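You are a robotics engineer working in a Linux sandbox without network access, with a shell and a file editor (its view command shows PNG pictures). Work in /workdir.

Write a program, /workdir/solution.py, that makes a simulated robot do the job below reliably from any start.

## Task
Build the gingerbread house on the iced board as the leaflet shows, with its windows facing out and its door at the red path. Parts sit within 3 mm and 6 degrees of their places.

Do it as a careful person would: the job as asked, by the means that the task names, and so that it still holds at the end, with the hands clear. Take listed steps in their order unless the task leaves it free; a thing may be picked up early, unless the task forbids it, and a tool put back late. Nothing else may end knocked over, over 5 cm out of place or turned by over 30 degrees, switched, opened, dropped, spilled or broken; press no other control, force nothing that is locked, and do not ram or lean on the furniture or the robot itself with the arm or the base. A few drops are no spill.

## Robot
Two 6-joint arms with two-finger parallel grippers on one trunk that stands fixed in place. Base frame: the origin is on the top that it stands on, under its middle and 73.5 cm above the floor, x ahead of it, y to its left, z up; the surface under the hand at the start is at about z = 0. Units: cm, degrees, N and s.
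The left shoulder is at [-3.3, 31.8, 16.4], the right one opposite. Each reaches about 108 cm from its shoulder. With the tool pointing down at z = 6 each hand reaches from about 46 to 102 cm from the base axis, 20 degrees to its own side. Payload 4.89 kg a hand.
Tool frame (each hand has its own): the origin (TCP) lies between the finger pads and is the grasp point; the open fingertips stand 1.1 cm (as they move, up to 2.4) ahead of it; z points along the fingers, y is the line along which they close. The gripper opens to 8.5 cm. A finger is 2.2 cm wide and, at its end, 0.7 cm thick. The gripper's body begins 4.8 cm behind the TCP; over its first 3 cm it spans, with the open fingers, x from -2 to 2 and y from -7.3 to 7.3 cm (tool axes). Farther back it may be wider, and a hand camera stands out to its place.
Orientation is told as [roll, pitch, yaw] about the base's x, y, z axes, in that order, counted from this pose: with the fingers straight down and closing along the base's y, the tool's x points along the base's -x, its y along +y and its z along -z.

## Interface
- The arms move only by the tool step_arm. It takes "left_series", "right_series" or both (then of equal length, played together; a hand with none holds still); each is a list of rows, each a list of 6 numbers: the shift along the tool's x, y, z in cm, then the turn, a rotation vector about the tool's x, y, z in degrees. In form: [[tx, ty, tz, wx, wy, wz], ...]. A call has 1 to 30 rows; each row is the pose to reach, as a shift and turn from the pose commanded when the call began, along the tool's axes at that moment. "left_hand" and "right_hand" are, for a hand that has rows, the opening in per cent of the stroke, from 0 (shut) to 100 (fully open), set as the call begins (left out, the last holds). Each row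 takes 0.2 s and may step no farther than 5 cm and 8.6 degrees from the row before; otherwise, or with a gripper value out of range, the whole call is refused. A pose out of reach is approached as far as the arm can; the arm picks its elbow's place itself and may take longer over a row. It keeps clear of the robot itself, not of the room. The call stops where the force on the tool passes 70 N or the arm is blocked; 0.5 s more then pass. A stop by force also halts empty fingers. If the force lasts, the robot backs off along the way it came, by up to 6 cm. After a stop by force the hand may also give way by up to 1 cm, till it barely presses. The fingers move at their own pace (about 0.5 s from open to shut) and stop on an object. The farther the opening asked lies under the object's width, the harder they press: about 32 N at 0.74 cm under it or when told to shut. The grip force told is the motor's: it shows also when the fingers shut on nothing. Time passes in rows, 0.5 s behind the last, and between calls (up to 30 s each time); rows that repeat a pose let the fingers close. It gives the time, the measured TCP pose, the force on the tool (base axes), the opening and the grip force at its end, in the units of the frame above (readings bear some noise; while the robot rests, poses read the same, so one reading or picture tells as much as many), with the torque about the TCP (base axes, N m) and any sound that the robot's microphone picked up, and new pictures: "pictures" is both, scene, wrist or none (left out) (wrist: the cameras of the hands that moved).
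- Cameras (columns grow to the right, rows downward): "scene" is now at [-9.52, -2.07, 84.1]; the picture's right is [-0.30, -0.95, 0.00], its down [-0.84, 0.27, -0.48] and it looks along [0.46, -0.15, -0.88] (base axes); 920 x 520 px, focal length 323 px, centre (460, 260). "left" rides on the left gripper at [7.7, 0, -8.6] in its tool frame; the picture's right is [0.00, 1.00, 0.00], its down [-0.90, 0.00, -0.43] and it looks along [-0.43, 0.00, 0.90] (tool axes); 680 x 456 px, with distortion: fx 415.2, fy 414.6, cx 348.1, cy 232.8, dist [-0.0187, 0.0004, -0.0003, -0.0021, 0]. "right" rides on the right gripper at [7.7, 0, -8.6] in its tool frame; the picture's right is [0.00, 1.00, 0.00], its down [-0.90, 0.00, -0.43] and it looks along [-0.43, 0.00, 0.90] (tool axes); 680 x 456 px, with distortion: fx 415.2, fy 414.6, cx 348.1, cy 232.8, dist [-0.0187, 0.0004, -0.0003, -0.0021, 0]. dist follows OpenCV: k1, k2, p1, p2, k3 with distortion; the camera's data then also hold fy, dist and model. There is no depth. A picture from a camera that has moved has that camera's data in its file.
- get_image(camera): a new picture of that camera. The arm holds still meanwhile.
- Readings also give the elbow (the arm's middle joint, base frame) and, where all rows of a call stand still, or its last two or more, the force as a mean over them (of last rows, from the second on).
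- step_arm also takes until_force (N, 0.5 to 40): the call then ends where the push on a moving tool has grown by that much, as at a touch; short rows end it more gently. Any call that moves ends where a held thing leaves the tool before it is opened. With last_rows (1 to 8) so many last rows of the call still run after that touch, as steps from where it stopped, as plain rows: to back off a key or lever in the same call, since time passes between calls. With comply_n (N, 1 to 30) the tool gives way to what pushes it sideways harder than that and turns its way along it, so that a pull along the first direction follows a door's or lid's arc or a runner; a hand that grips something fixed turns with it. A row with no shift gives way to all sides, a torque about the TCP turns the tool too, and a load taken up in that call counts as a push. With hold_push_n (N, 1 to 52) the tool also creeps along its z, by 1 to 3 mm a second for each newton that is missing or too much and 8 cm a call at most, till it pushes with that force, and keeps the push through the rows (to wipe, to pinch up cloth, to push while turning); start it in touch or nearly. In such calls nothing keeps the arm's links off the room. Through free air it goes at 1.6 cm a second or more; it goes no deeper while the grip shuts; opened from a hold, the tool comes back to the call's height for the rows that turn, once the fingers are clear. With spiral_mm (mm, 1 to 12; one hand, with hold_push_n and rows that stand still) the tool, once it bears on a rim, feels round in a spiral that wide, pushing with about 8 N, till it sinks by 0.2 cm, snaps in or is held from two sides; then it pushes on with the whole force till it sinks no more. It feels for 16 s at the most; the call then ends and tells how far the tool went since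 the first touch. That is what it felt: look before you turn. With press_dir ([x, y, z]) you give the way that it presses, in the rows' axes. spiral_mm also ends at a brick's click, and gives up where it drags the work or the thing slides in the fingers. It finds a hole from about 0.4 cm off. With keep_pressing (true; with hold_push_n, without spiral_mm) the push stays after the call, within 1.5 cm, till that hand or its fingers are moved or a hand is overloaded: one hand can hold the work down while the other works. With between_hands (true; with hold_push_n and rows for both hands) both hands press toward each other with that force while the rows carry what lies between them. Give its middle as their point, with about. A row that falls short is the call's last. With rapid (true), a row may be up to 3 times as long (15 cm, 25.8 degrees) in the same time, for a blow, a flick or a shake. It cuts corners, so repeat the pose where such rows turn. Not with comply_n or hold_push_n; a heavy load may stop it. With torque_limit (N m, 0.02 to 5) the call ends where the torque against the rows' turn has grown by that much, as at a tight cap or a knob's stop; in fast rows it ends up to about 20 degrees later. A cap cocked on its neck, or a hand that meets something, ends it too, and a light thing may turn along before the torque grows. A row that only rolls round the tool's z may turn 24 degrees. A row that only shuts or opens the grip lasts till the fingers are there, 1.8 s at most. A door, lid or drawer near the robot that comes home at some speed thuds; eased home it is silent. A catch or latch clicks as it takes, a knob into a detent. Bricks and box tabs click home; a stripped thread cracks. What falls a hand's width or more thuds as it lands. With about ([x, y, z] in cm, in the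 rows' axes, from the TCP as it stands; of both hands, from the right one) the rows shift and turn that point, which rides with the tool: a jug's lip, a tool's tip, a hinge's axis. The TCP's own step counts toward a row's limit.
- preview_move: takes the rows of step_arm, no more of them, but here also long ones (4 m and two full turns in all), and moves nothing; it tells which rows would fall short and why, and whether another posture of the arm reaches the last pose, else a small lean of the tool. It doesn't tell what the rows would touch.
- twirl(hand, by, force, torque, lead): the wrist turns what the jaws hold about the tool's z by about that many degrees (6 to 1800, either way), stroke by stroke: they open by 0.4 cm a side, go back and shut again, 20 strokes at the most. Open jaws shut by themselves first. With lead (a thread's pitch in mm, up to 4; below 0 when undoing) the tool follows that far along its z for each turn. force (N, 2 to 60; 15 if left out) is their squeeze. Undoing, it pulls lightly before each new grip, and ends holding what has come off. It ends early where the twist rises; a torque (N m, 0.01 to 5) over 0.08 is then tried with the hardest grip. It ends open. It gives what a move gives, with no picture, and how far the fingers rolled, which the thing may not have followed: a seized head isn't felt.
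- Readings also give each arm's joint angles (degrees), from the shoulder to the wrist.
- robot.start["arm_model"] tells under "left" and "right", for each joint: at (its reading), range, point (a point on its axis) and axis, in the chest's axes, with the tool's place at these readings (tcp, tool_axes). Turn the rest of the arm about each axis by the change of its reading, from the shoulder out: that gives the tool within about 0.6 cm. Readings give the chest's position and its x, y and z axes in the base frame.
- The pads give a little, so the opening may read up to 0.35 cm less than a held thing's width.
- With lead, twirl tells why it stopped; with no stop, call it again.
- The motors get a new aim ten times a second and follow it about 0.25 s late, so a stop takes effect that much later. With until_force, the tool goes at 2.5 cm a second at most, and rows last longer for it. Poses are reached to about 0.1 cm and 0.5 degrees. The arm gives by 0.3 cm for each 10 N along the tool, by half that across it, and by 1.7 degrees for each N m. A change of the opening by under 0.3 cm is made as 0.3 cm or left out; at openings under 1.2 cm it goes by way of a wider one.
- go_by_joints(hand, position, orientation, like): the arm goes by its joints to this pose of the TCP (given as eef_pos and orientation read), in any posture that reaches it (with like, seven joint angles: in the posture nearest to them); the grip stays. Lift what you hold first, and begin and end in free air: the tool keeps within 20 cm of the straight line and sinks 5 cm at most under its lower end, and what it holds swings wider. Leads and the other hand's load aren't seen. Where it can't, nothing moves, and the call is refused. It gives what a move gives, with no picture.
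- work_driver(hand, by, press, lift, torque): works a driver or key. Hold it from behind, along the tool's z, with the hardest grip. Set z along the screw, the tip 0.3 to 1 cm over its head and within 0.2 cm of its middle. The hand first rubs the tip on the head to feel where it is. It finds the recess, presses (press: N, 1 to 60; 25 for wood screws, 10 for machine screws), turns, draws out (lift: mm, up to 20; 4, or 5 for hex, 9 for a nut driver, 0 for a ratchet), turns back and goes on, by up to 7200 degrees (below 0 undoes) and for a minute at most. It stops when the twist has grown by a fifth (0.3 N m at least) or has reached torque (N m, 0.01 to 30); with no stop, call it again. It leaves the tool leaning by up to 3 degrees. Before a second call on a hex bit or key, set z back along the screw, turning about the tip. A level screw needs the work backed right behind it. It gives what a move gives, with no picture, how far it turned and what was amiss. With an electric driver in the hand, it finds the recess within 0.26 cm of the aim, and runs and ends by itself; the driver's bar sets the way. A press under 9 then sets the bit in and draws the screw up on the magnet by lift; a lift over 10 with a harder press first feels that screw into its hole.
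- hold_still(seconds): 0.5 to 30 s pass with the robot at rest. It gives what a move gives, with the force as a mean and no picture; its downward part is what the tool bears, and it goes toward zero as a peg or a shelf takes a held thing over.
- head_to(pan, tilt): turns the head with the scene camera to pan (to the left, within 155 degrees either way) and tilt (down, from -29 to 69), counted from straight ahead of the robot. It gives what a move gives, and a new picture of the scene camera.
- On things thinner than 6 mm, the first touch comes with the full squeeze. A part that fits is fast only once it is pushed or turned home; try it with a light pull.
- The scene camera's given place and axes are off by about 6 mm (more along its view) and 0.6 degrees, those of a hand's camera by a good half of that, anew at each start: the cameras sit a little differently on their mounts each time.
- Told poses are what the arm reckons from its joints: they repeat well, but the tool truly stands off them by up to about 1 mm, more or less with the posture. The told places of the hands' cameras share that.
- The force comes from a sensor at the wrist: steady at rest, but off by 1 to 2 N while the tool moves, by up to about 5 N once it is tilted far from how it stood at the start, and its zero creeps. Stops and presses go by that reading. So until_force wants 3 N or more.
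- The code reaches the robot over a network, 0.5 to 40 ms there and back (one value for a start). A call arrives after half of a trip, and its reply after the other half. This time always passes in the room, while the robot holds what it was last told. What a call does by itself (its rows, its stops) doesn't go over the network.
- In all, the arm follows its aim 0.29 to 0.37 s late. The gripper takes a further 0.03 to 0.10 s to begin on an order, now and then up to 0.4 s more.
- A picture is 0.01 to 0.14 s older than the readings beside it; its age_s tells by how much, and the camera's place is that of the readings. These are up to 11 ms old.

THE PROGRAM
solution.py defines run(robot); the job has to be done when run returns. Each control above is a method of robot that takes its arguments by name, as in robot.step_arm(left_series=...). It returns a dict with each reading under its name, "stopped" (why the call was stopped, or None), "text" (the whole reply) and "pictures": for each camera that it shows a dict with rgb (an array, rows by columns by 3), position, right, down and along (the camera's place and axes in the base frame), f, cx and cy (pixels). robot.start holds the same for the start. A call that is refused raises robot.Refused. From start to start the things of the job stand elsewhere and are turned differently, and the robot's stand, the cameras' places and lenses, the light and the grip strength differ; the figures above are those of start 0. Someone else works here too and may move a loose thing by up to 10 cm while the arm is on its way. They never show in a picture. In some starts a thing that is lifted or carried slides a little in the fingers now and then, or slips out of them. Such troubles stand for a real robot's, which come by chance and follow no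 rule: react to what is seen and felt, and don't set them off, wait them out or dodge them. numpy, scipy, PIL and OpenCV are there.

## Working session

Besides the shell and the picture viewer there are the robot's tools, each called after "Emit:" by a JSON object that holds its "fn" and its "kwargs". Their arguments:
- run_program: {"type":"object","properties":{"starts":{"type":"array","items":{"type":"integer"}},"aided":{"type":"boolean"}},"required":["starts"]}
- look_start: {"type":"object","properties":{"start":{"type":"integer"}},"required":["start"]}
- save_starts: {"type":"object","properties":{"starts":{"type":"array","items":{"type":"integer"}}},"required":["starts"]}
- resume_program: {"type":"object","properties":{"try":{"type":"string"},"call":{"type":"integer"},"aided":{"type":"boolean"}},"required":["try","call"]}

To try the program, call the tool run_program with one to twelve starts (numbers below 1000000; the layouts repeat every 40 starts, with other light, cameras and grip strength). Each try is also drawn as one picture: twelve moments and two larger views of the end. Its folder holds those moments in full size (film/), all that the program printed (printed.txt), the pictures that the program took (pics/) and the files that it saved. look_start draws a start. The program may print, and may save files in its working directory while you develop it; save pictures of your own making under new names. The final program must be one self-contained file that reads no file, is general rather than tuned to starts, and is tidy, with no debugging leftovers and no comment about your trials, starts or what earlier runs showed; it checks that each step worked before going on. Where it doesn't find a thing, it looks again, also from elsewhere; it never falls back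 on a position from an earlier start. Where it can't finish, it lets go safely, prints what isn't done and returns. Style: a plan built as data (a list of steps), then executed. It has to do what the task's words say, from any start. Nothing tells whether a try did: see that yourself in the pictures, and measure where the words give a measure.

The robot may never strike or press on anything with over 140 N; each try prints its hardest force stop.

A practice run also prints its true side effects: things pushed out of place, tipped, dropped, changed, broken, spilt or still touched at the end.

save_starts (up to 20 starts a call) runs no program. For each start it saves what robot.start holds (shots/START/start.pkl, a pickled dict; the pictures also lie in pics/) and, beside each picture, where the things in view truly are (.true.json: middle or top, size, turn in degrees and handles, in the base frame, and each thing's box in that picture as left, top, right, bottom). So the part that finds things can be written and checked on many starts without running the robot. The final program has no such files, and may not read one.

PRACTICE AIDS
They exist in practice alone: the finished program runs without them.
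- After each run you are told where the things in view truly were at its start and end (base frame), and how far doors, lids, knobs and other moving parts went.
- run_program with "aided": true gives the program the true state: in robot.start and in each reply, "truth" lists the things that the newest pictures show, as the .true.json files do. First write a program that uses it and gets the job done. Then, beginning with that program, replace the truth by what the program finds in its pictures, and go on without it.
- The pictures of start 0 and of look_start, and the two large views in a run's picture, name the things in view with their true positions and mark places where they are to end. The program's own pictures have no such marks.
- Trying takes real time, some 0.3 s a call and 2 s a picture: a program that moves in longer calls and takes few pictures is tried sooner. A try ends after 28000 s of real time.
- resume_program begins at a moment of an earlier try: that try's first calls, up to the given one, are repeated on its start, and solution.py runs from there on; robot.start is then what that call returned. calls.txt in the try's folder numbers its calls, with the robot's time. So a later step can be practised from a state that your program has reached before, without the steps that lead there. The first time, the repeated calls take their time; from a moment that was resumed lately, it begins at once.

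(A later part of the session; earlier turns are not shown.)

```bash
cd /workdir; cat src/g_scout.py
```

```text
# -------------------------------------------------------- getting about, looking

class Scout:
    """Moves the arms about the site, one at a time, and finds what is on it."""

    def __init__(self, robot):
        self.link, self.site = Link(robot), Site()
        self.arms = [Arm(self.link, side) for side in ("left", "right")]

    @property
    def board(self):
        return self.site.all(BOARD)[0]

    def other(self, arm):
        return self.arms[arm is self.arms[0]]

    def load(self, arm):
        return next(iter(self.site.on(arm)), None)

    def space(self, arm, but=None, parked=True):
        """The arm's room, with the other arm parked or where it is."""
        other = self.other(arm)
        body = other.body(PARKED[other.side] if parked else other.joints) + [0, 0, 0, 1]
        body[:7, 3] += 0.3                  # the robot itself keeps well off its bases
        return Space(arm.linkage, self.site.keep_out() + self.site.blocks(but), np.vstack([MAST, body]))

    def drive(self, arm, joints, width=None, look=False):
        """Moves the arm by a free way; the fingers go to the given opening where they have room for it."""
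        part = self.load(arm)
        load = None if part is None else load_balls(part.shape, part.place)
        space, change = self.space(arm, part, parked=False), width is not None and abs(width - arm.width) > 0.3
        if change and space.gap(arm.joints, width)[0] > 1:
            arm.grip(width)
            change = False
        way = space.route(arm.joints, joints, arm.width, load)
        if way is None:
            raise Setback(f"found no free way for the {arm.side} arm")
        if not arm.follow(arm.sweep(way), look=look and not change):
            raise Setback(f"the {arm.side} arm was stopped on its way")
        if change:
            arm.grip(width, look)

    def park(self, arm):
        if np.abs(arm.joints - PARKED[arm.side]).max() > 3 and self.load(arm) is None:
            self.drive(arm, np.array(PARKED[arm.side], float))

    def make_room(self, arm):
        """Parks the other arm; if this one is in its way, this one goes first."""
        try:
            self.park(self.other(arm))
        except Setback:
            self.park(arm)
            self.park(self.other(arm))

    def travel(self, arm, tool, width=None):
        """Brings the tool there, with the other arm out of the way, and takes a picture."""
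        self.make_room(arm)
        self.drive(arm, arm.linkage.joints(tool)[0], width, look=True)
        return arm.picture()

    def effort(self, arm, joints):
        """About how long it takes to get there, in tens of seconds."""
        other = self.other(arm)
        return (span(joints - arm.joints) + span(other.joints - PARKED[other.side])) / 200

    def views(self, arm, spots, distance, tilts=(0, -20, 20), space=None):
        """(effort, tool) for the free poses from which the arm's camera has one of the spots in its middle."""
        aim = pose(-apply(arm.mount, distance * Z))
        tools = np.array([pose(spot) @ turn(Z, yaw) @ pose(axes=DOWN) @ turn(Y, tilt) @ aim
                          for spot, yaw, tilt in product(spots, range(0, 360, 30), tilts)])
        joints = arm.linkage.joints(tools)
        free = (space or self.space(arm)).gap(joints, STROKE) > 2
        return list(zip(self.effort(arm, joints[free]), tools[free]))

    def sees(self, arm, tool, points, but=None):
        """Which of the points the camera would show, past the things and the robot."""
        camera, other = tool @ arm.mount, self.other(arm)
        ahead = apply(inverse(camera), points)
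        seen = (np.abs(ahead[:, 0]) < 0.7 * ahead[:, 2]) & (np.abs(ahead[:, 1] / ahead[:, 2] + 0.15) < 0.3)
        if seen.any():
            sight = np.linspace(points[seen], np.broadcast_to(camera[:3, 3], points[seen].shape), 12, axis=1)[:, 1:-3]
            sight = np.concatenate([sight, np.zeros((*sight.shape[:2], 1))], 2)
            limbs = [limb[0] for limb in arm.linkage.balls(arm.linkage.joints(tool))[1:3]]
            robot = np.vstack([MAST, other.body(PARKED[other.side]), *limbs])
            seen[seen] = (ball_gap(sight, robot) > 1) & (block_gap(sight, self.site.blocks(but)) > 0)
        return seen

    def look_at(self, thing, distance, tilts=(0, -20, 20)):
        """A picture of the thing from the handiest place that shows it, else None."""
        return next(iter(self.look_round(thing, apply(thing.pose, thing.shape.spot), distance, tilts, 1)), None)

    def look_round(self, thing, spot, distance, tilts, count):
        """Pictures of a spot, from directions that differ as much as the room allows."""
        options, chosen = [], []
        for farther in (1, 1.3, 1.7):
            options += [(effort + 4 * farther, arm, tool) for arm in self.arms if self.load(arm) is None
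                        for effort, tool in self.views(arm, [spot], farther * distance, tilts)
                        if self.sees(arm, tool, spot[None] + 2 * Z, thing)[0]]
            if len(options) >= 4 * count - 3:
                break
        sides = [unit((tool @ arm.mount)[:3, 3] - spot) for _, arm, tool in options]
        for _ in range(min(count, len(options))):
            chosen.append(max(set(range(len(options))) - set(chosen), key=lambda index: min(
                [8 * np.linalg.norm(sides[index] - sides[old]) for old in chosen], default=0) - options[index][0]))
        return [self.travel(*options[index][1:], STROKE)
                for index in sorted(chosen, key=lambda index: options[index][1] is not options[chosen[0]][1])]

    def confirm(self, thing, distance, tilts=(0, -20, 20)):
        """Takes a better look at what may be a thing; gives it with its new mark."""
        picture = self.look_at(thing, distance, tilts)
        return (thing, 0.0) if picture is None else self.site.spot(picture, thing.shape, thing.around(14))

    def relocate(self, thing):
        """Looks from farther off for a thing that is not where it was."""
        picture = self.look_at(thing, 34)
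        if picture is None or not self.site.refind(picture, thing):
            thing.lost = thing.kind is not None
            raise Setback("something is not where it was")

    def retrieve(self, part):
        """Finds a part that has fallen or gone: by looking round its last place, then round anything unexplained."""
        for spot in chain([part.middle], self.leads(part)):
            part.put(pose(spot - part.middle) @ part.pose)
            pictures = self.look_round(part, np.r_[spot[:2], np.clip(spot[2] - 2, 1, 8)], 30, (5, -15, -30), 4)
            place, mark = self.site.seek(pictures, part) if pictures else (None, 0)
            if mark > 0.3:
                return self.note(part, place, pictures)
        raise Setback(f"did not find the {part.kind.name}")

    def leads(self, part):
        """Spots of the kit's area where pictures show the part's colours and nothing known explains them."""
        tried = []
        for picture in self.scout(self.site.area(), 6):
            spots = picture.on_level(Surprise(picture, self.site.scene(), self.site.area()).patches(part.shape), 1.5)
            spots = spots[::len(spots) // 500 + 1]
            for old in tried:
                spots = spots[np.linalg.norm(spots - old, axis=1) > 7]
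            crowd = (np.linalg.norm(spots[:, None] - spots, axis=2) < 3).sum(1)
            if crowd.max(initial=0) > 20:
                tried.append(spots[crowd.argmax()])
                yield tried[-1]

    def note(self, part, place, pictures):
        """Takes down where a part is seen: in its seat, in a rack, lying as it came, or askew."""
        part.go(Thing(part.shape, place, askew=True))
        part.pictures = pictures
        spots = [(spot, step) for step in self.site.undone() if step.kind is part.kind for spot in self.site.seats(step)]
        for spot, step in spots + [(spot, None) for spot in self.site.slots(part)]:
            if (part.offset(spot.pose) < TOLERANCE).all():
                part.go(spot)
                part.step = step
                return
            if (part.offset(spot.pose) < (spot.depth + 0.8, 16)).all():
                part.depth = spot.depth
        if part.shape is LOLLIPOP and not part.depth:
            part.place = levelled(place)

    def scout(self, region, count=9):
        """Pictures of the region, each of what has been seen least so far."""
        cells = region.grid(4, 1.0)
        worth = np.ones(len(cells))
        for _ in range(count):
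            options = [(effort, arm, tool) for arm in self.arms
                       for effort, tool in self.views(arm, region.grid(12), 42)]
            options = options[::len(options) // 150 + 1]
            if not options:
                return
            seen = [self.sees(arm, tool, cells) for _, arm, tool in options]
            best = np.argmax([worth[shown].sum() / (2 + option[0]) for shown, option in zip(seen, options)])
            worth[seen[best]] *= 0.1
            yield self.travel(*options[best][1:], STROKE)

    def find_bench(self):
        """Clears the head's view and finds the plate rack, from which the bench is laid out."""
        for arm in self.arms:
            arm.follow(arm.line(shift(z=max(0, 42 - arm.tool[2, 3])) @ arm.tool))
        for arm in self.arms:
            self.park(arm)
        ahead = Region(np.eye(4), (10, -70), (62, 45))
        overviews = (Picture(self.link.call("head_to", pan=pan, tilt=tilt)["pictures"]["scene"])
                     for pan, tilt in ((-25, 58), (10, 50), (-55, 50)))
        for picture in chain(overviews, self.scout(ahead)):
            rack, mark = self.site.spot(picture, PLATE_RACK, ahead)
            if mark > 0.3:
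                self.site.bench = rack.pose
                rack, mark = self.confirm(rack, 40, (0, -20))
            self.site.bench = None
            if mark > 0.38:
                self.site.bench = pose(rack.pose[:3, 3] * [1, 1, 0]) @ turn(Z, heading(rack.pose))
                return self.site.add(rack)
        raise Setback("found no rack with the walls and gables")

    def take_stock(self):
        """Looks over the kit's area till everything is found."""
        pictures = self.scout(self.site.area())
        while self.site.missing():
            picture = next(pictures, None)
            if picture is None:
                raise Setback("did not find all of the kit")
            for shape in self.site.missing():
                thing, mark = self.site.spot(picture, shape, self.site.area())
                if 0.2 < mark < 0.45 and BOARD not in self.site.missing():
                    thing, mark = self.confirm(thing, *((48, (-20, -35)) if shape is LEAFLET else (26,)))
                    mark += 0.07
                if mark >= 0.45:
                    self.site.add(thing)

    def calibrate(self, arm):
        """Finds how the camera truly sits on the hand, from varied views of the board or the plate rack."""
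        for model in (self.board, self.site.all(PLATE_RACK)[0]):
            spots = apply(model.pose, np.c_[rectangle(4.5, 3.5), np.full(4, 2)])
            options = [tool for _, tool in sorted(self.views(arm, spots, 24), key=lambda view: view[0])]
            if len(options) >= 12:
                break
        else:
            return
        tools = options[:1]
        while len(tools) < 6:
            tools.append(max(options, key=lambda tool: min(np.dot(apart(tool, old), [4, 1]) for old in tools)))
        tools.sort(key=lambda tool: arm.linkage.joints(tool)[0, 5] * np.sign(-arm.joints[5]))
        pictures = [self.travel(arm, tool, STROKE) for tool in tools]
        flat = pose(model.pose[:3, 3] * [1, 1, 0]) @ turn(Z, heading(model.pose))
        fit = fit_views(self.site.whole(model), pictures,
                        lambda row: [(flat @ from_row(row[:6]), each.tool @ arm.mount @ from_row(row[6:]))
                                     for each in pictures],
                        (1, 1, 0.06, 0.1, 0.1, 3, 0.4, 0.4, 0.4, 0.5, 0.5, 0.5), 1.2, self.site.scene(model))
        if fit.share < 0.5:
            self.relocate(model)
            raise Setback("the views of the board disagree")
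        model.place, arm.mount = flat @ from_row(fit.values[:6]), arm.mount @ from_row(fit.values[6:])
        arm.calibrated = True
        for thing in self.site.on(None):
            for picture in thing.pictures:
                if picture.arm is arm and thing is not model:
                    picture.camera = picture.tool @ arm.mount
                    self.site.refind(picture, thing)

    def prepare(self):
        """Makes sure that the bench and the kit are known and that the cameras are calibrated."""
        if self.site.bench is None:
            self.find_bench()
        self.take_stock()
        for arm in sorted(self.arms, key=lambda arm: self.effort(arm, arm.joints)):
            if not arm.calibrated:
                self.calibrate(arm)
        for part in self.site.things:
            if part.lost:
                self.retrieve(part)
```

```bash
cd /workdir; cat src/h_builder.py
```

```text
# ------------------------------------------------------------------ planning

BACK_OFF = 7.5                      # from a grasp to where the hand looks at it
HOVER = 3.0                         # from a seat's mouth to where the part waits over it


@dataclass
class Move:
    """One way to carry a part to a new place."""
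    cost: float
    part: Thing
    arm: Arm
    grasp: Grasp
    goal: Thing


class Planner(Scout):
    """Chooses the arm, the grasp and the place for each move."""

    def __init__(self, robot):
        super().__init__(robot)
        self.failures = Counter()       # of each (arm, grasp)

    def options(self, part, spot, grasps):
        """The cost of each (arm, grasp) that can take the part from this spot or leave it there."""
        found = {}
        for arm in self.arms:
            space = self.space(arm, part)
            for grip, group in groupby(grasps, lambda grasp: grasp.grip) if arm.calibrated or not spot.depth else ():
                group = list(group)
                tools = spot.pose @ np.array([grasp.place for grasp in group])
                gaps, home = np.full(len(tools), 9.0), arm.linkage.joints(tools)
                stations = [(tools @ shift(z=-back), grip.opening) for back in np.linspace(0, BACK_OFF, 4)]
                stations += [(pose(out * spot.way_out) @ tools, grip.width) for out in np.linspace(0, spot.depth + HOVER, 4)]
                for poses, width in stations:
                    good = gaps > 0
                    if good.any():
                        joints = arm.linkage.joints(poses)
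                        gaps[good] = np.minimum(gaps[good], space.gap(joints[good], width))
                        gaps[~(np.abs(joints - home).max(1) < 40)] = -1
                costs = np.interp(gaps, (0, 0.3, 1), (5, 2, 0)) + np.maximum(0, 45 - home[:, 2]) / 15
                found.update({(arm, grasp): cost + grasp.cost / 2 + self.failures[arm, grasp]
                              for grasp, cost, gap in zip(group, costs, gaps) if gap > 0})
        return found

    def carry(self, part, takes, goal, leaves):
        """The cheapest way for one hand to bring the part to the goal, as a list of one move; empty if there is none."""
        moves = []
        for arm, grasp in takes.keys() & leaves.keys():
            first, last = arm.linkage.joints([part.pose @ grasp.place, goal.pose @ grasp.place])
            effort = self.effort(arm, first) + np.abs(last - first).max() / 200
            moves.append(Move(takes[arm, grasp] + leaves[arm, grasp] + effort, part, arm, grasp, goal))
        return sorted(moves, key=lambda move: move.cost)[:1]

    def relay(self, part, takes, goal, leaves):
        """Two moves by which one hand lifts the part and the other takes it over; empty if there are none."""
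        def hand(grasp):
            stations = np.array([grasp.place @ shift(z=-back) for back in (0, 2.5, 5)])
            return carried(stations, hand_balls(grasp.grip.opening)).reshape(1, -1, 4)

        pairs = sorted(((takes[first] + leaves[second], first, second) for first, second in product(takes, leaves)
                        if first[0] is not second[0]), key=lambda pair: pair[0])
        gaps = [ball_gap(hand(first[1]), hand(second[1]))[0] for _, first, second in pairs[:1500]]
        pairs = sorted(((cost + 2 * max(0, 2.5 - gap), first, second) for (cost, first, second), gap in zip(pairs, gaps)
                        if gap > 1), key=lambda pair: pair[0])
        for cost, first, second in pairs[:40:2]:
            place = self.meeting(part, first, second)
            if place is not None:
                return [Move(cost, part, *first, part.at(place)), Move(0, part, *second, goal)]
        return []

    def meeting(self, part, *hands):
        """A low pose of the part, over a clear spot, in which both of these (arm, grasp) can hold it; else None."""
        lean = Rotation.align_vectors([-Z], [sum(grasp.place[:3, 2] for _, grasp in hands) + 1e-3])[0].as_matrix()
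        frame = pose(axes=lean) @ pose(-corners(part.shape).mean(0))
        spots = np.array(list(product(range(14, 50, 8), range(-36, 24, 8), (8, 13, 19, 26))))
        places = np.array([pose(spot) @ turn(Z, yaw) @ frame for spot, yaw in product(spots, range(0, 360, 30))])
        gaps = block_gap(carried(places, load_balls(part.shape, np.eye(4))), self.space(hands[0][0], part).blocks) - 1
        for (arm, grasp), back in product(hands, (0, BACK_OFF)):
            places, gaps = places[gaps > 1], gaps[gaps > 1]
            joints = arm.linkage.joints(places @ grasp.place @ shift(z=-back))
            gaps = np.minimum(gaps, self.space(arm, part).gap(joints, grasp.grip.opening))
        places, gaps = places[gaps > 1], gaps[gaps > 1]
        for index in np.argsort(places[:, 2, 3] - 2 * np.minimum(gaps, 3)):
            first, second = (arm.body(arm.linkage.joints(places[index] @ grasp.place))[None] for arm, grasp in hands)
            links = first.shape[1] - len(hand_balls(0))
            if min(ball_gap(first[:, :links], second), ball_gap(second[:, :links], first))[0] > 3.5:
                return places[index]
        return None

    def stops(self, part):
        """Where the part could be set down on its way: in a rack, or on a clear spot of the table near the board."""
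        if part.kind.rest is None:
            return self.site.slots(part)
        spots = Region(self.site.bench, (-8, -36), (52, 10)).grid(3)
        points = np.c_[spots, np.zeros(len(spots))][:, None]
        reach = np.linalg.norm(corners(part.shape), axis=1).max()
        blocks = [(low - 9 * Z, high + 9 * Z, frame, 1) for low, high, frame, _ in self.space(self.arms[0], part).blocks]
        robot = np.vstack([self.space(arm).rest for arm in self.arms])
        spots = spots[(block_gap(points + [0, 0, 8, 0], blocks) > reach + 1.5) & (ball_gap(points, robot) > reach + 6)
                      & (spots[:, 0] > 12)]
        order = np.argsort(np.linalg.norm(spots - (part.middle + self.board.middle) / 2, axis=1))
        return [part.at(pose(spot) @ turn(Z, yaw) @ part.kind.rest) for spot in spots[order][:45:3] for yaw in range(0, 360, 45)]

    def choose(self, step):
        """The moves that bring a part into this step's seat, or else to a stop from which that can be done."""
        kind = step.kind
        parts = [part for part in self.site.all(kind.shape) if part.step is None]
        parts = [part for part in parts if part.askew] or parts
        takes = [(part, self.options(part, part, kind.grasps + kind.rescues)) for part in parts]
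        ends = {part: [(seat, self.options(part, seat, kind.grasps)) for seat in self.site.seats(step)] for part in parts}
        for way in (self.carry, self.relay):
            plans = [way(part, first, *end) for part, first in takes for end in ends[part]]
            if any(plans):
                return min(filter(None, plans), key=lambda moves: moves[0].cost)
            for part, first in takes:
                onward = set().union(*(leaves for _, leaves in ends[part]))
                for stop in self.stops(part) if first else ():
                    last = self.options(part, stop, kind.grasps + kind.rescues * (not stop.depth))
                    moves = way(part, first, stop, last) if onward & last.keys() else []
                    if moves:
                        return moves
        raise Setback(f"found no way to reach the {kind.name}")

    def lookouts(self, arm, part, goal):
        """Poses from which the free hand's camera shows how the held part sits in the fingers, the best first."""
        watcher, tool = self.other(arm), goal @ inverse(part.place)
        stations = arm.linkage.joints([arm.tool, tool, tool @ shift(z=-BACK_OFF)])
        space = self.space(watcher)
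        space.rest = np.vstack([MAST, *map(arm.body, stations)])
        others, pinch, options = self.site.scene(part) + arm.cover(), arm.tool @ shift(z=PINCH), []
        known = np.eye(3) + 0.1 * insight(arm.view_from(arm.tool), part.shape, part.pose, pinch, self.site.scene(part))
        for distance in (22, 30, 40):
            for effort, view in self.views(watcher, [part.middle - Z], distance, (-15, -30, -45), space):
                gain = insight(watcher.view_from(view), part.shape, part.pose, pinch, others)
                doubt = np.linalg.eigvalsh(known + gain)[0] ** -0.5
                options += [(doubt + 0.02 * effort, view)] * int(gain.trace() > 2)
        return [view for _, view in sorted(options, key=lambda option: option[0])]


# ------------------------------------------------------------------ building

NUDGES = [(0, 0), (0, 0), (0.12, 0), (-0.12, 0), (0, 0.12), (0, -0.12), (0.25, 0), (-0.25, 0), (0, 0.25), (0, -0.25)]
TOUCH = 3.5                         # the force that counts as a touch


class Builder(Planner):
    """Takes parts and sets them in."""

    def sight(self, picture, part):
        """Brings the part's pose up to date; tells whether the picture shows it."""
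        if isinstance(part.holder, Arm):
            picture.cover = picture.cover + part.holder.cover()
            self.gauge(part.holder, part, [picture])
        elif part.askew:
            part.pictures = part.pictures[-4:] + [picture]
            place, _ = self.site.measure(part.pictures, part, (0.2, 0.2, 0.2, 2, 2, 2), (0.3, 0.8))
            part.put(place)
            part.lost = self.site.measure([picture], part, (0.1, 0.1, 0.1, 1, 1, 1), (0.25,))[1] < 0.25
            return not part.lost
        elif part.holder is not None:
            if not self.site.refind(picture, part.holder):
                self.relocate(part.holder)
                return False
            place, share = self.site.measure([picture], part, (0.15, 0.05, 0.02, 0.4, 0.1, 0.4), (0.25,))
            if share > 0.42:
                part.put(place)
        elif not self.site.refind(picture, part):
            self.relocate(part)
            return False
        return True

    def close_in(self, arm, part, grasp):
        """Brings the open fingers round the part, looking again at each stage; False if it has moved."""
        picture = self.travel(arm, part.pose @ grasp.place @ shift(z=-BACK_OFF), grasp.grip.opening)
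        for back, leeway, pace in ((3.6, 1.5, 1.0), (0, 0.3, 0.3), (0, 0.4, 0.2)):
            before, last = part.pose, pace < 0.3
            if not self.sight(picture, part) or (part.offset(before) > (leeway, 12)).any():
                return False
            if not arm.follow(arm.line(part.pose @ grasp.place @ shift(z=-back), pace), look=not last, until_force=4):
                arm.back_off(5)
                part.lost = part.askew
                raise Setback(f"the hand touched something on its way to the {part.kind.name}")
            picture = None if last else arm.picture()
        return True

    def take(self, arm, part, grasp):
        """Grips the part and lifts it, or takes it over from the other hand; False if it has moved."""
        grip, giver = grasp.grip, part.holder
        if not self.close_in(arm, part, grasp):
            return False
        for squeeze in grip.squeezes:
            arm.grip(max(grip.width + 0.4, 1.3))
            arm.grip(grip.width - squeeze)
            if arm.reading("finger_force") >= grip.hold:
                break
        else:
            self.let_go(arm, grip)
            part.lost = not isinstance(giver, Arm)
            raise Setback(f"the fingers found no hold on the {part.kind.name}")
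        off = to_row(inverse(arm.tool) @ part.pose @ grasp.place) * grip.play
        lift = (part.depth + HOVER) * part.way_out
        home, before = copy(part), part.grasp
        part.go(part.at(from_row(off) @ inverse(grasp.place), arm))
        part.grasp = grasp
        if isinstance(giver, Arm):
            self.let_go(giver, before.grip)
        else:
            part.home = home
            arm.follow(arm.line(pose(lift) @ arm.tool, 0.6))
        self.check_hold(arm, part)
        return True

    def check_hold(self, arm, part):
        if not arm.holds(part.grasp.grip):
            raise Setback(f"the {part.kind.name} slipped out of the fingers")

    def gauge(self, arm, part, pictures, least=0.0):
        """Follows any slide of the held part in the fingers that the pictures show to be larger than the least."""
        grip, pinch = part.grasp.grip, arm.tool @ shift(z=PINCH)
        doubt = np.maximum(grip.play * [0.3, 0, 0.4, 3, 5, 3], 0.06)
        row, share = fit_held(part.shape, pictures, part.pose, pinch, doubt, 0.045 / grip.width, self.site.scene(part))
        change = pinch @ from_row(row * grip.play) @ inverse(pinch)
        points = apply(part.pose, corners(part.shape))
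        if share > 0.45 and np.linalg.norm(apply(change, points) - points, axis=1).max() > least:
            part.put(change @ part.pose)

    def post_watcher(self, arm, part, goal):
        """Brings the free hand to where it sees the held part; gives that arm, or None if it cannot."""
        watcher = self.other(arm)
        for view in self.lookouts(arm, part, goal)[:9:2]:
            try:
                self.drive(watcher, watcher.linkage.joints(view)[0], STROKE, look=True)
                return watcher
            except Setback as setback:
                print(f"To watch the {part.kind.name}: {setback}.")
        return None

    def pictures(self, arm, watcher, holder):
        """What the working hand's camera shows, and the watching one's, whose place is set right by the holder."""
        if watcher is None:
            return [arm.picture()]
        picture = watcher.picture()
        picture.cover = picture.cover + arm.cover()
        seen, share = self.site.measure([picture], holder, (0.15, 0.15, 0.12, 0.15, 0.15, 0.3), (0.3,))
        if share > 0.42:
            picture.camera = holder.pose @ inverse(seen) @ picture.camera
        return [picture, arm.picture()]

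    def let_go(self, arm, grip):
        """Opens the fingers by stages, so that the part is not jolted, and draws the hand back."""
        for width in (grip.width - 0.2, grip.width + 0.15) if grip is CANDY else ():
            arm.grip(width)
        arm.grip(min(grip.width + 1.4, STROKE))
        arm.back_off(BACK_OFF)

    def lower(self, arm, part, goal, way, heights):
        """Lowers the part through these heights over the goal, up to a touch; gives the height that is left."""
        if not arm.follow([pose(height * way) @ goal @ inverse(part.place) for height in heights], until_force=TOUCH):
            self.check_hold(arm, part)
            arm.follow([pose(0.12 * way) @ arm.tool] * 2)
        return (part.pose[:3, 3] - goal[:3, 3]) @ way

    def lay_down(self, arm, part, spot):
        self.travel(arm, shift(z=HOVER) @ spot.pose @ inverse(part.place))
        self.check_hold(arm, part)
        self.lower(arm, part, spot.pose, Z, creep(0.0))
        part.go(spot)
        part.lost = spot.askew
        self.let_go(arm, part.grasp.grip)

    def hover(self, arm, part, seat):
        """Brings the part over its seat, and makes sure where that is."""
        for _ in range(3):
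            before = seat.pose
            picture = self.travel(arm, before @ shift(z=seat.depth + HOVER) @ inverse(part.place))
            self.check_hold(arm, part)
            if self.site.refind(picture, seat.holder) and apart(before, seat.pose)[0] < 0.6:
                return
        raise Setback(f"the {part.kind.name}'s seat is out of sight")

    def set_in(self, arm, part, seat):
        """Sets the held part into its seat on the board or in a rack, feeling for the way in; gives pictures of it."""
        self.hover(arm, part, seat)
        goal, grip, top = seat.pose, part.grasp.grip, seat.depth + HOVER
        watcher, height, heights = self.post_watcher(arm, part, goal), top, creep(seat.depth)
        for attempt, nudge in enumerate(NUDGES):
            if watcher or attempt >= 2 or grip is not FACES:        # its own camera sees a plate only edge-on
                self.gauge(arm, part, self.pictures(arm, watcher, seat.holder), 0.2 * (not attempt or not watcher))
            self.check_hold(arm, part)
            aim = goal @ shift(*nudge)
            arm.follow(arm.line(aim @ shift(z=height) @ inverse(part.place), 0.3))
            left = self.lower(arm, part, aim, seat.way_out, heights[heights < height])
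            self.check_hold(arm, part)
            if left < 0.2 or attempt >= 2 and left < seat.depth - 0.4:
                break
            height = top if left > seat.depth - 0.2 and (attempt == 0 or grip is CANDY) else min(left + 0.45, top)
            arm.follow(arm.line(aim @ shift(z=height) @ inverse(part.place), 0.3))
        else:
            arm.follow(arm.line(goal @ shift(z=top) @ inverse(part.place), 0.3))
            raise Setback(f"the {part.kind.name} does not go in")
        part.go(seat)
        self.let_go(arm, grip)
        return self.pictures(arm, watcher, seat.holder)

    def deliver(self, arm, part, goal):
        """Leaves the held part at the goal, and sees whether it sits there."""
        if goal.holder is None:
            return self.lay_down(arm, part, goal)
        pictures = self.set_in(arm, part, goal)
        foot = pose(apply(part.pose, corners(part.shape)[:, 2].min() * Z))
        place, share = self.site.measure(pictures, part, (0.12, 0.12, 0.3, 4, 4, 2), (0.4, 1.0), pivot=foot)
        if share > 0.55 and len(pictures) > 1 and (part.offset(place) < TOLERANCE).all():
            self.note(part, place, pictures)
        else:
            self.mislay(part)

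    def mislay(self, part):
        part.go(part.at(part.pose))
        part.lost = True

    def clear_hands(self):
        """Puts back what the hands hold; what has slipped out counts as lost."""
        for arm in self.arms:
            part = self.load(arm)
            if part is None:
                continue
            if not arm.holds(part.grasp.grip):
                self.mislay(part)
                arm.follow(arm.line(shift(z=8) @ arm.tool, 1.0))
                continue
            stops = self.stops(part) if part.kind.rest is not None or part.grasp in part.kind.grasps else []
            stops = [stop for stop in stops if (arm, part.grasp) in self.options(part, stop, [part.grasp])]
            self.deliver(arm, part, min(stops[:24], key=lambda stop: part.offset(stop.pose)[1], default=part.home))

    def perform(self, moves):
        for move in moves:
            self.failures[move.arm, move.grasp] += 1
            taken = self.take(move.arm, move.part, move.grasp)
            if taken and move is moves[-1]:
                self.deliver(move.arm, move.part, move.goal)
            elif taken:
                self.travel(move.arm, move.goal.pose @ inverse(move.part.place))
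            self.failures[move.arm, move.grasp] -= 1
            if not taken:
                return

    def do(self, step):
        """Works at one step of the plan till it is seen to be done."""
        for _ in range(10):
            try:
                self.clear_hands()
                self.prepare()
                if step in self.site.undone():
                    self.perform(self.choose(step))
            except Setback as setback:
                print(f"{step.name}: {setback}.")
            if step not in self.site.undone():
                return
        raise Setback(f"gave up on the {step.name}")

    def withdraw(self):
        """Empties the hands and moves them clear."""
        for action in [self.clear_hands] + [partial(self.make_room, arm) for arm in self.arms]:
            try:
                action()
            except Setback as setback:
                print(f"While withdrawing: {setback}.")


def creep(depth):
    """Heights by which to lower a part into a seat that deep: slowly at the seat's mouth and near its floor."""
    heights = [depth + HOVER]
    while heights[-1] > 0:
        slow = abs(heights[-1] - depth) < 0.45 or heights[-1] < 1.1
        heights.append(max(heights[-1] - (0.07 if slow else 0.2), 0))
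    return np.array(heights)


def run(robot):
    builder = Builder(robot)
    try:
        for step in PLAN:
            builder.do(step)
    except Setback as setback:
        print(f"Stopped: {setback}. Not done: {', '.join(step.name for step in builder.site.undone())}.")
    builder.withdraw()
```

```bash
cd /workdir; cat src/c_vision.py
```

```text
# -------------------------------------------------------------------- vision

PALETTE = np.array(list(COLOURS.values()))
SPREAD = np.array([0.45, 0.1, 0.1])       # how much brightness, redness and blueness vary


class Picture:
    """A picture without distortion, and the camera that took it."""

    def __init__(self, data):
        self.lens = np.array([[data["f"], 0, data["cx"]], [0, data.get("fy", data["f"]), data["cy"]], [0, 0, 1]])
        axes = np.c_[data["right"], data["down"], data["along"]]
        self.camera = pose(data["position"], Rotation.from_matrix(axes).as_matrix())
        self.rgb = cv2.undistort(np.asarray(data["rgb"], np.float32), self.lens, data.get("dist", np.zeros(5)))
        self.size = np.array(self.rgb.shape[1::-1])
        red, green, blue = np.log(cv2.GaussianBlur(self.rgb, (0, 0), 0.7) + 6).transpose(2, 0, 1)
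        self.tone = np.dstack([green, red - green, blue - green])
        self.table, self.tint = self.table_tone()
        self.cover = []                     # the robot's own fingers, as (solids, pose)
        self.known_chances = None

    def table_tone(self):
        """The size and the tone of the largest bluish area."""
        tones = self.tone[::4, ::4].reshape(-1, 3)
        middle = np.array([5.05, -0.13, 0.075])
        for width in (0.1, 0.07, 0.04, 0.04):
            near = (np.abs(tones - middle) < [0.7, width, width]).all(1)
            middle = np.median(tones[near], axis=0) if near.sum() > 200 else middle
        return near.sum(), middle

    def chances(self):
        """For each pixel, how likely each colour is."""
        if self.known_chances is None:
            costs = [cv2.transform(cv2.transform(self.tone, likeness(tone, self.tint)) ** 2, np.ones((1, 3)))
                     for tone in PALETTE]
            weights = np.exp(-0.5 * np.dstack(costs))
            weights /= weights.sum(2, keepdims=True) + 1e-3
            weights[..., COLOUR["orange"]] += weights[..., COLOUR["brown"]]     # as it looks in shade
            self.known_chances = weights.astype(np.float16)
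        return self.known_chances

    def pixels(self, points, camera=None):
        seen = apply(inverse(self.camera if camera is None else camera), points.reshape(-1, 3)) @ self.lens.T
        return (seen[:, :2] / np.maximum(seen[:, 2:], 1e-3)).reshape(*points.shape[:-1], 2)

    def rays(self, pixels):
        return unit(np.c_[pixels, np.ones(len(pixels))] @ np.linalg.inv(self.lens).T) @ self.camera[:3, :3].T

    def on_level(self, pixels, height):
        rays = self.rays(pixels)
        return self.camera[:3, 3] + rays * ((height - self.camera[2, 3]) / np.minimum(rays[:, 2:], -1e-3))

    def holds(self, pixels, border=3):
        return ((pixels > border) & (pixels < self.size - 1 - border)).all(-1)

    def cast(self, pixels, scene):
        """The distance, colour and index of what each pixel shows, of a scene of (solids, pose)."""
        return cast_rays(self.camera[:3, 3], self.rays(pixels), scene + self.cover)


def cast_rays(eye, rays, scene):
    depth, colour, owner = np.full(len(rays), np.inf), np.zeros(len(rays), int), np.full(len(rays), -1)
    for index, (solids, place) in enumerate(scene):
        for solid in solids:
            frame = place @ solid.frame
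            toward = apply(frame, solid.middle) - eye
            near = np.flatnonzero(toward @ toward - (rays @ toward) ** 2 < solid.radius ** 2)
            if len(near):
                back = np.linalg.inv(frame)
                ways = rays[near] @ back[:3, :3].T
                way = solid.hit(apply(back, eye), unit(ways)) / np.linalg.norm(ways, axis=1)
                first = (way < depth[near]) & (way >= 0)
                near = near[first]
                depth[near], colour[near], owner[near] = way[first], COLOUR.get(solid.colour, -1), index
    return depth, colour, owner


def likeness(tone, tint):
    """Maps a pixel's tone to its deviations from a colour; strong colours vary more, most of all in strength."""
    strength = np.linalg.norm(tone[1:])
    red, blue = tone[1:] / strength if strength else (1, 0)
    scale = np.array([[1 / 0.42, 0, 0], [0, red, blue], [0, -blue, red]])
    scale[1:] /= [[0.055 + 0.2 * strength], [0.045 + 0.09 * strength]]
    return np.c_[scale, -scale @ (tint + tone)]


def corners(shape):
    return np.vstack([apply(frame, list(product(*zip(low, high)))) for low, high, frame in shape.blocks])


def template(picture, shape, place, others=(), count=900):
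    """Points on the thing and on the table just round it, with the colours that they should show."""
    outline = picture.pixels(apply(place, corners(shape)))
    low, high = outline.min(0), outline.max(0)
    rim = np.clip(0.15 * (high - low).min(), 4, 25)
    low, high = np.maximum(low - rim, 0), np.minimum(high + rim, picture.size)
    if (high - low < 3).any():
        return np.zeros((0, 3)), np.zeros(0, int)
    step = max(0.9, np.sqrt((high - low).prod() / count))
    grid = np.stack(np.meshgrid(*(np.arange(a, b, step) for a, b in zip(low, high))), -1)
    pixels = grid.reshape(-1, 2)
    depth, colour, owner = picture.cast(pixels, [(shape.solids, place), *others])
    reach = 2 * int(np.ceil(rim / step)) + 1
    near = cv2.dilate((owner == 0).reshape(grid.shape[:2]).astype(np.uint8), np.ones((reach, reach))).ravel()
    keep = (near > 0) & (owner <= 0) & (colour >= 0)
    points = np.where(owner[keep, None] == 0,
                      picture.camera[:3, 3] + picture.rays(pixels[keep]) * np.minimum(depth[keep, None], 1e4),
                      picture.on_level(pixels[keep], 0))
    return points, colour[keep]


def agreement(picture, points, colours, shifts=np.zeros((1, 3))):
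    """From 0 to 1, how well the picture shows the template at each shift."""
    counts = np.bincount(colours, minlength=len(COLOURS))
    if counts[1:].sum() < 8:
        return np.zeros(len(shifts))
    weights = counts[colours] ** -0.5
    pixels = np.rint(picture.pixels(points + shifts[:, None])).astype(int)
    columns, rows = np.clip(pixels, 0, picture.size - 1).transpose(2, 0, 1)
    return (picture.chances()[rows, columns, colours] * picture.holds(pixels, 0)) @ weights / weights.sum()


def seeds(picture, shape, height, others, region):
    """Places in the region where the picture shows about as much of the shape's key colour as the shape has."""
    mask = (picture.chances()[..., [COLOUR[name] for name in shape.key.split()]].sum(2) > 0.4).astype(np.uint8)
    _, labels, stats, pixels = cv2.connectedComponentsWithStats(cv2.dilate(mask, np.ones((3, 3))))
    patches = np.arange(len(stats))
    if shape.area[1] == np.inf:             # its colour may run into its surroundings
        pixels = picture.pixels(region.grid(6, height))
        pixels = pixels[picture.holds(pixels)]
        patches = labels[pixels[:, 1].astype(int), pixels[:, 0].astype(int)]
    spots = picture.on_level(pixels, height)
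    scale = np.linalg.norm(spots - picture.camera[:3, 3], axis=1) / picture.lens[0, 0]
    areas = stats[patches, cv2.CC_STAT_AREA] * scale ** 2
    fitting = (patches > 0) & (areas > shape.area[0]) & (areas < shape.area[1]) & region.holds(spots)
    return spots[fitting][picture.cast(pixels[fitting], list(others))[2] < 0]


@dataclass
class Region:
    """A rectangle on the table."""
    frame: np.ndarray
    low: tuple
    high: tuple

    def holds(self, points):
        local = apply(inverse(self.frame), points)[..., :2]
        return ((local >= self.low) & (local <= self.high)).all(-1)

    def grid(self, spacing, height=0.0):
        lines = [np.arange(low + spacing / 2, high, spacing) for low, high in zip(self.low, self.high)]
        return apply(self.frame, list(product(*lines, [0]))) * [1, 1, 0] + height * Z


def search(picture, shape, rests, region, others=()):
    """Where in the region the picture may show the shape: (agreement, pose), the best first."""
    def best_near(place, span, count):
        steps = np.linspace(-span, span, 7)
        shifts = np.array(list(product(steps, steps, [0])))
        marks = agreement(picture, *template(picture, shape, place, others, count), shifts)
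        return marks.max(), pose(shifts[marks.argmax()]) @ place

    rough, found, size = [], [], min(np.ptp(corners(shape), axis=0).max(), 25)
    for spot in seeds(picture, shape, apply(rests[0], shape.spot)[2], others, region):
        tries = [best_near(shift(*(spot - apply(place, shape.spot))[:2]) @ place, 0.3 + size / 9, 400)
                 for place in rests]
        rough += sorted(tries, key=lambda pair: -pair[0])[:4]
    for mark, place in sorted(rough, key=lambda pair: -pair[0])[:12]:
        for scale in (1, 0.5, 0.25) if mark > 0.25 else ():
            pivot = pose(apply(place, shape.spot))
            mark, place = max((best_near(pivot @ turn(Z, yaw * scale) @ inverse(pivot) @ place,
                                         scale * (0.2 + size / 18), 900) for yaw in (0, -7, 7)),
                              key=lambda pair: pair[0])
        found.append((mark, place))
    return sorted(found, key=lambda pair: -pair[0])


def borders(picture, shape, place, others):
    """The thing's edges that part two colours in this view: points, pixels, normals and the colours."""
    eye = picture.camera[:3, 3]
    spacing = 5 * np.linalg.norm(apply(place, shape.spot) - eye) / picture.lens[0, 0]
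    points, along = [], []
    for solid in shape.solids:
        if solid.sharp:
            spots, ways = solid.edges(apply(inverse(place @ solid.frame), eye), spacing)
            points.append(apply(solid.frame, spots))
            along.append(ways @ solid.frame[:3, :3].T)
    points, along = np.vstack(points), np.vstack(along)
    pixels = picture.pixels(apply(place, points))
    normals = unit(picture.pixels(apply(place, points + 0.01 * along)) - pixels)[:, ::-1] * [1, -1]
    scene = [(shape.solids, place), *others]
    keep = picture.holds(pixels, 6)
    keep[keep] = (picture.cast(pixels[keep], scene)[0]
                  > np.linalg.norm(apply(place, points[keep]) - eye, axis=1) - 0.03)
    points, pixels, normals = points[keep], pixels[keep], normals[keep]
    probes = pixels + np.array([-2.2, -0.2, 0.2, 2.2])[:, None, None] * normals
    far_a, a, b, far_b = picture.cast(probes.reshape(-1, 2), scene)[1].reshape(4, -1)
    keep = (a != b) & (a == far_a) & (b == far_b) & (np.minimum(a, b) >= 0)
    return points[keep], pixels[keep], normals[keep], a[keep], b[keep]


def find_borders(picture, pixels, normals, before, after, reach):
    """How far along its normal each border truly lies, and whether it shows at all."""
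    steps = np.arange(-reach - 4, reach + 4.1, 0.5)
    line = pixels[:, None] + steps[:, None] * normals[:, None]

    def read(image):
        return np.stack([map_coordinates(image[..., channel], [line[..., 1], line[..., 0]], order=1, mode="nearest")
                         for channel in range(3)], -1)

    change = PALETTE[after] - PALETTE[before]
    probe = change / SPREAD ** 2
    tones = read(picture.tone) - (picture.tint + PALETTE[before])[:, None]
    profile = (tones * probe[:, None]).sum(2) / (change * probe).sum(1)[:, None]
    profile = uniform_filter1d(np.clip(profile, -0.4, 1.4), 3, axis=1)
    rise = (profile[:, 8:] - profile[:, :-8])[:, 4:-4]
    best = (np.minimum(rise, 1.2) - 0.25 * np.abs(steps[8:-8]) / reach).argmax(1)
    rows, middle = np.arange(len(best)), best + 8
    window = read(picture.rgb)[rows[:, None], middle[:, None] + np.arange(-8, 9)]
    contrast = window[:, 12:15].mean(1) - window[:, 2:5].mean(1)
    slope = uniform_filter1d(((window[:, 2:] - window[:, :-2]) * contrast[:, None]).sum(2), 3, axis=1)
    peak = 3 + slope[:, 3:-3].argmax(1)
    left, top, right = (slope[rows, peak + i] for i in (-1, 0, 1))
    fine = np.clip(0.5 * (left - right) / np.minimum(left - 2 * top + right, -1e-6), -1, 1)
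    return steps[middle] + 0.5 * (peak - 7 + fine), rise[rows, best] > 0.3


@dataclass
class Fit:
    values: np.ndarray
    doubt: np.ndarray               # the values' standard deviations
    share: float                    # of the expected borders, how many lie where they should
    count: int


def fit_views(shape, pictures, layout, doubt, slack, others=()):
    """Fits values, expected near zero within their doubts, so that the shape's borders match the pictures.

    layout(values) gives for each picture the thing's pose and the camera's; slack is how many cm
    the borders may be off at first.
    """
    doubt = np.maximum(np.asarray(doubt, float), 1e-4)
    values, share, count = np.zeros(len(doubt)), 0.0, 0
    stiffness = np.diag(doubt ** -2)
    place, camera = layout(values)[0]
    reach = slack * pictures[0].lens[0, 0] / np.linalg.norm(apply(place, shape.spot) - camera[:3, 3])
    for reach in [round(reach / 1.8 ** i) for i in range(6) if reach / 1.8 ** i > 3.5] + [3, 2]:
        marks, count = [], 0
        for picture, (place, camera) in zip(pictures, layout(values)):
            picture = copy(picture)
            picture.camera = camera
            points, pixels, normals, before, after = borders(picture, shape, place, others)
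            offsets, shown = find_borders(picture, pixels, normals, before, after, reach)
            marks.append((points[shown], (pixels + offsets[:, None] * normals)[shown], normals[shown]))
            count += len(points)

        def misses(trial):
            return np.concatenate([((picture.pixels(apply(place, points), camera) - goals) * normals).sum(1)
                                   for picture, (place, camera), (points, goals, normals)
                                   in zip(pictures, layout(trial), marks)])

        miss = misses(values)
        slopes = np.array([(misses(values + nudge) - miss) / 1e-3 for nudge in 1e-3 * np.eye(len(values))]).T
        for tolerance in np.array([0.6, 0.4, 0.25, 0.25]) * reach:
            weights = 1 / (1 + (miss / tolerance) ** 2) ** 2 / (0.5 * reach) ** 2
            stiffness = slopes.T @ (slopes * weights[:, None]) + np.diag(doubt ** -2)
            values = values - np.linalg.solve(stiffness, slopes.T @ (weights * miss) + values / doubt ** 2)
            miss = misses(values)
        share = (np.abs(miss) < 1.2).sum() / max(count, 12)
    return Fit(values, np.sqrt(np.diag(np.linalg.inv(stiffness))), share, count)


def fit_pose(shape, pictures, place, doubt, slack, others=(), axes=None):
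    """Refines a pose. The doubts are those of a shift and turn in the given frame, else on the table."""
    axes = pose(place[:3, 3]) if axes is None else axes
    rest = inverse(axes) @ place
    fit = fit_views(shape, pictures, lambda row: [(axes @ from_row(row) @ rest, each.camera) for each in pictures],
                    doubt, slack, others)
    return axes @ from_row(fit.values) @ rest, fit


def identify(picture, shape, rests, region, others=()):
    """The likeliest pose of the shape in the region, and from 0 to 1 how well the picture bears it out."""
    best, tried = (None, 0.0), []
    for mark, place in search(picture, shape, rests, region, others):
        if len(tried) < 4 and mark > 0.3 and all((np.array(apart(place, old)) > (1.5, 20)).any() for old in tried):
            tried.append(place)
            best = max(best, judge(picture, shape, place, others), key=lambda pair: pair[1])
    return best


def judge(picture, shape, place, others):
    """Refines the pose of a thing on the table, and tells from 0 to 1 how well the picture bears it out."""
    slack = 0.02 * np.linalg.norm(place[:3, 3] - picture.camera[:3, 3])
    place, fit = fit_pose(shape, [picture], place, (1, 1, 0.3 * slack, 0.4, 0.4, 5), slack, others)
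    mark = fit.share * agreement(picture, *template(picture, shape, place, others, 2500))[0]
    return place, mark * in_view(picture, shape, place, others) * min(1, 0.5 / fit.doubt[:2].max())


def in_view(picture, shape, place, others):
    """1 where at least half of the thing's lower outline lies in plain view, else less."""
    points = apply(place, corners(shape))
    points = points[points[:, 2] < 8]
    pixels = picture.pixels(points)
    clear = picture.cast(pixels, list(others))[0] > np.linalg.norm(points - picture.camera[:3, 3], axis=1) - 1
    return min(1.0, 2 * np.mean(picture.holds(pixels) & clear))


def fit_held(shape, pictures, place, pinch, doubt, thinned, others):
    """How a held part has slid about the pinch, as a row, and the share of its borders that bear that out.

    The pads flatten the part, so it is fitted as thinner by about the given share.
    """
    def fit_from(start):
        def layout(row):
            squeezed = from_row(start + row[:6]) @ np.diag([1, 1 - thinned + row[6], 1, 1])
            return [(pinch @ squeezed @ inverse(pinch) @ place, each.camera) for each in pictures]

        fit = fit_views(shape, pictures, layout, [*doubt, 0.01 + 0.5 * thinned], 0.6, others)
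        return start + fit.values[:6], fit.share

    best = fit_from(np.zeros(6))
    for z, pitch in ((0.7, 0), (1.4, 0), (0.3, 9), (0.3, -9), (-0.6, 0)) if best[1] < 0.75 else ():
        row, share = fit_from(np.array([0, 0, z, 0, pitch, 0]))
        best = (row, share) if share > best[1] + 0.05 else best
    return best


def insight(picture, shape, place, pinch, others):
    """How much this view would tell about each way in which a held part can slide between the pads, as a matrix."""
    points, pixels, normals, _, _ = borders(picture, shape, place, others)
    reach = np.linalg.norm(apply(inverse(pinch) @ place, corners(shape)), axis=1).max()
    slides = [pinch @ slide @ inverse(pinch) @ place for slide in (shift(x=0.3), shift(z=0.3), turn(Y, 20 / reach))]
    slopes = np.array([((picture.pixels(apply(slid, points)) - pixels) * normals).sum(1) for slid in slides])
    return slopes @ slopes.T / (4 + 0.15 * len(points))


# ------------------------------------------------------ parts that have fallen

def surface(shape, count=220):
    """Points over the shape, their colours, and their outward directions, each as long as its area."""
    low, high = corners(shape).min(0), corners(shape).max(0)
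    size, found = high - low, []
    cells = np.ceil(size / np.sqrt(2 * size @ np.roll(size, 1) / count))
    for axis, sign in product(range(3), (1, -1)):
        counts, outward = np.where(np.arange(3) == axis, 1, cells), sign * np.eye(3)[axis]
        eye = (low + high) / 2 + 500 * outward
        rays = unit(low + size * list(product(*((np.arange(n) + 0.5) / n for n in counts))) - eye)
        depth, colour, owner = cast_rays(eye, rays, [(shape.solids, np.eye(4))])
        area = np.prod(size / counts) / size[axis]
        found += [(eye + ray * way, tone, area * outward)
                  for ray, way, tone in zip(rays[owner == 0], depth[owner == 0], colour[owner == 0])]
    return map(np.array, zip(*found))


def block_distance(points, low, high):
    """How far points lie outside a box; below 0 inside it."""
    out = np.maximum(low - points, points - high)
    return np.sqrt((np.maximum(out, 0) ** 2).sum(-1)) + np.minimum(out.max(-1), 0)


class Clearance:
    """How far places round a spot lie from the table and the known things."""
    STEP = 0.3

    def __init__(self, spot, blocks):
        self.low = np.r_[spot[:2] - 21, -1.5]
        self.size = np.array([140, 140, 70])
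        grid = self.low + (np.stack(np.indices(self.size, np.float32), -1) + 0.5) * self.STEP
        self.values = np.minimum(grid[..., 2], 3)
        for low, high, frame in blocks:
            cells = (apply(frame, list(product(*zip(low - 3, high + 3)))) - self.low) / self.STEP
            near = tuple(map(slice, *np.clip([cells.min(0), cells.max(0)], 0, self.size).astype(int)))
            self.values[near] = np.minimum(self.values[near], block_distance(apply(inverse(frame), grid[near]), low, high))

    def at(self, points):
        cells = np.clip((points - self.low) / self.STEP, 0, self.size - 1).astype(int)
        return self.values[cells[..., 0], cells[..., 1], cells[..., 2]]


class Surprise:
    """What a picture shows, on a coarse grid, that the known things and the bare table do not explain."""
    STEP = 3

    def __init__(self, picture, scene, region):
        grid = np.stack(np.meshgrid(*(np.arange(1, size - 1, self.STEP) for size in picture.size)), -1)
        self.picture, self.pixels, self.shape = picture, grid.reshape(-1, 2), grid.shape[:2]
        self.depth, colour, owner = picture.cast(self.pixels, scene)
        printed = np.isin(owner, [index for index, (solids, _) in enumerate(scene) if solids is LEAFLET.solids])
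        unknown = (colour < 0) | printed | (owner < 0) & ~region.holds(picture.on_level(self.pixels, 0))
        expected = (colour[:, None] == np.arange(len(COLOURS))) | unknown[:, None]
        expected = cv2.dilate(expected.reshape(*self.shape, -1).astype(np.uint8), np.ones((3, 3)))
        chances = picture.chances()[grid[..., 1], grid[..., 0]].astype(np.float32)
        explained = np.minimum((chances * expected).sum(2, keepdims=True), 1)
        self.gain = np.log((chances + 0.15) / (explained + 0.15)).reshape(len(self.pixels), -1) * ~unknown[:, None]

    def patches(self, shape):
        """The pixels of unexplained patches that have one of the shape's strong colours."""
        colours = list({COLOUR[solid.colour] for solid in shape.solids} - {COLOUR["white"]})
        mask = (self.gain[:, colours].max(1) > 0.7).reshape(self.shape).astype(np.uint8)
        return self.pixels[cv2.morphologyEx(mask, cv2.MORPH_OPEN, np.ones((2, 2))).ravel() > 0]

    def worth(self, points, colours, facing):
        """For each set of surface points, how much of the picture they explain, less what they contradict."""
        sight = self.picture.camera[:3, 3] - points
        distance = np.linalg.norm(sight, axis=2)
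        cells = (self.picture.pixels(points) // self.STEP).clip(-1, 1e4).astype(int)
        inside = ((cells >= 0) & (cells < self.shape[::-1])).all(2)
        index = np.where(inside, cells[..., 1] * self.shape[1] + cells[..., 0], 0)
        area = np.maximum((facing * sight).sum(2), 0) / distance
        return (area * inside * (distance < self.depth[index] + 0.3) * self.gain[index, colours]).sum(1)


def guesses(views, shape, clearance):
    """Poses of a part, resting in any way, that explain much of what is unexplained: bred from random ones."""
    points, colours, facing = surface(shape)
    middle, areas, chance = points.mean(0), np.linalg.norm(facing, axis=1), np.random.default_rng(0)

    def worth(places, turned):
        axes = turned.as_matrix().transpose(0, 2, 1)
        spots = (points - middle) @ axes + places[:, None]
        gaps = clearance.at(spots)
        unsound = 4 * np.clip(-gaps / 0.3, 0, 2) @ areas + 0.1 * areas.sum() * np.maximum(gaps.min(1) - 0.2, 0)
        return sum(view.worth(spots, colours, facing @ axes) for view in views) - unsound

    patches = [(view.picture, view.patches(shape)) for view in views]
    places = [picture.on_level(chance.choice(pixels, 3000), chance.exponential(4, (3000, 1)))
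              for picture, pixels in patches if len(pixels) > 4]
    if not places:
        return []
    places = np.vstack(places) + chance.normal(size=(3000 * len(places), 3)) * np.sqrt(areas.sum()) / 12
    turned = Rotation.from_quat(chance.normal(size=(len(places), 4)))
    marks = np.concatenate([worth(places[i:i + 1500], turned[i:i + 1500]) for i in range(0, len(places), 1500)])
    for keep, stride in zip(np.geomspace(300, 12, 30).astype(int), np.geomspace(1, 0.06, 30)):
        parents = np.repeat(np.argsort(-marks)[:keep], 10)
        steps = chance.normal(size=(len(parents), 6)) * stride * (np.arange(len(parents)) % 10 > 0)[:, None]
        places = places[parents] + steps[:, :3] * np.sqrt(areas.sum()) / 12
        turned = Rotation.from_rotvec(20 * steps[:, 3:], degrees=True) * turned[parents]
        marks = worth(places, turned)
        best = marks.reshape(keep, 10).argmax(1) + 10 * np.arange(keep)
        places, turned, marks = places[best], turned[best], marks[best]
    found = []
    for best, flip in product(np.argsort(-marks), [np.eye(4)] + [turn(axis, 180) for axis in (X, Y, Z)]):
        place = pose(places[best], turned[best].as_matrix()) @ flip @ pose(-middle)
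        found += [place] * all((np.array(apart(place, old)) > (0.7, 10)).any() for old in found)
    return found[:16]


def vouch(pictures, shape, place, scene):
    """Refines a pose in all six ways, and tells from 0 to 1 how well the pictures bear it out."""
    middle = pose(apply(place, corners(shape)).mean(0))
    place, fit = fit_pose(shape, pictures, place, (0.5, 0.5, 0.5, 6, 6, 6), 0.9, scene, middle)
    marks = [agreement(picture, *template(picture, shape, place, scene, 2500))[0] for picture in pictures]
    return place, fit.share * np.mean(sorted(marks)[-2:]) * min(1, 0.15 / fit.doubt[:3].max())
```

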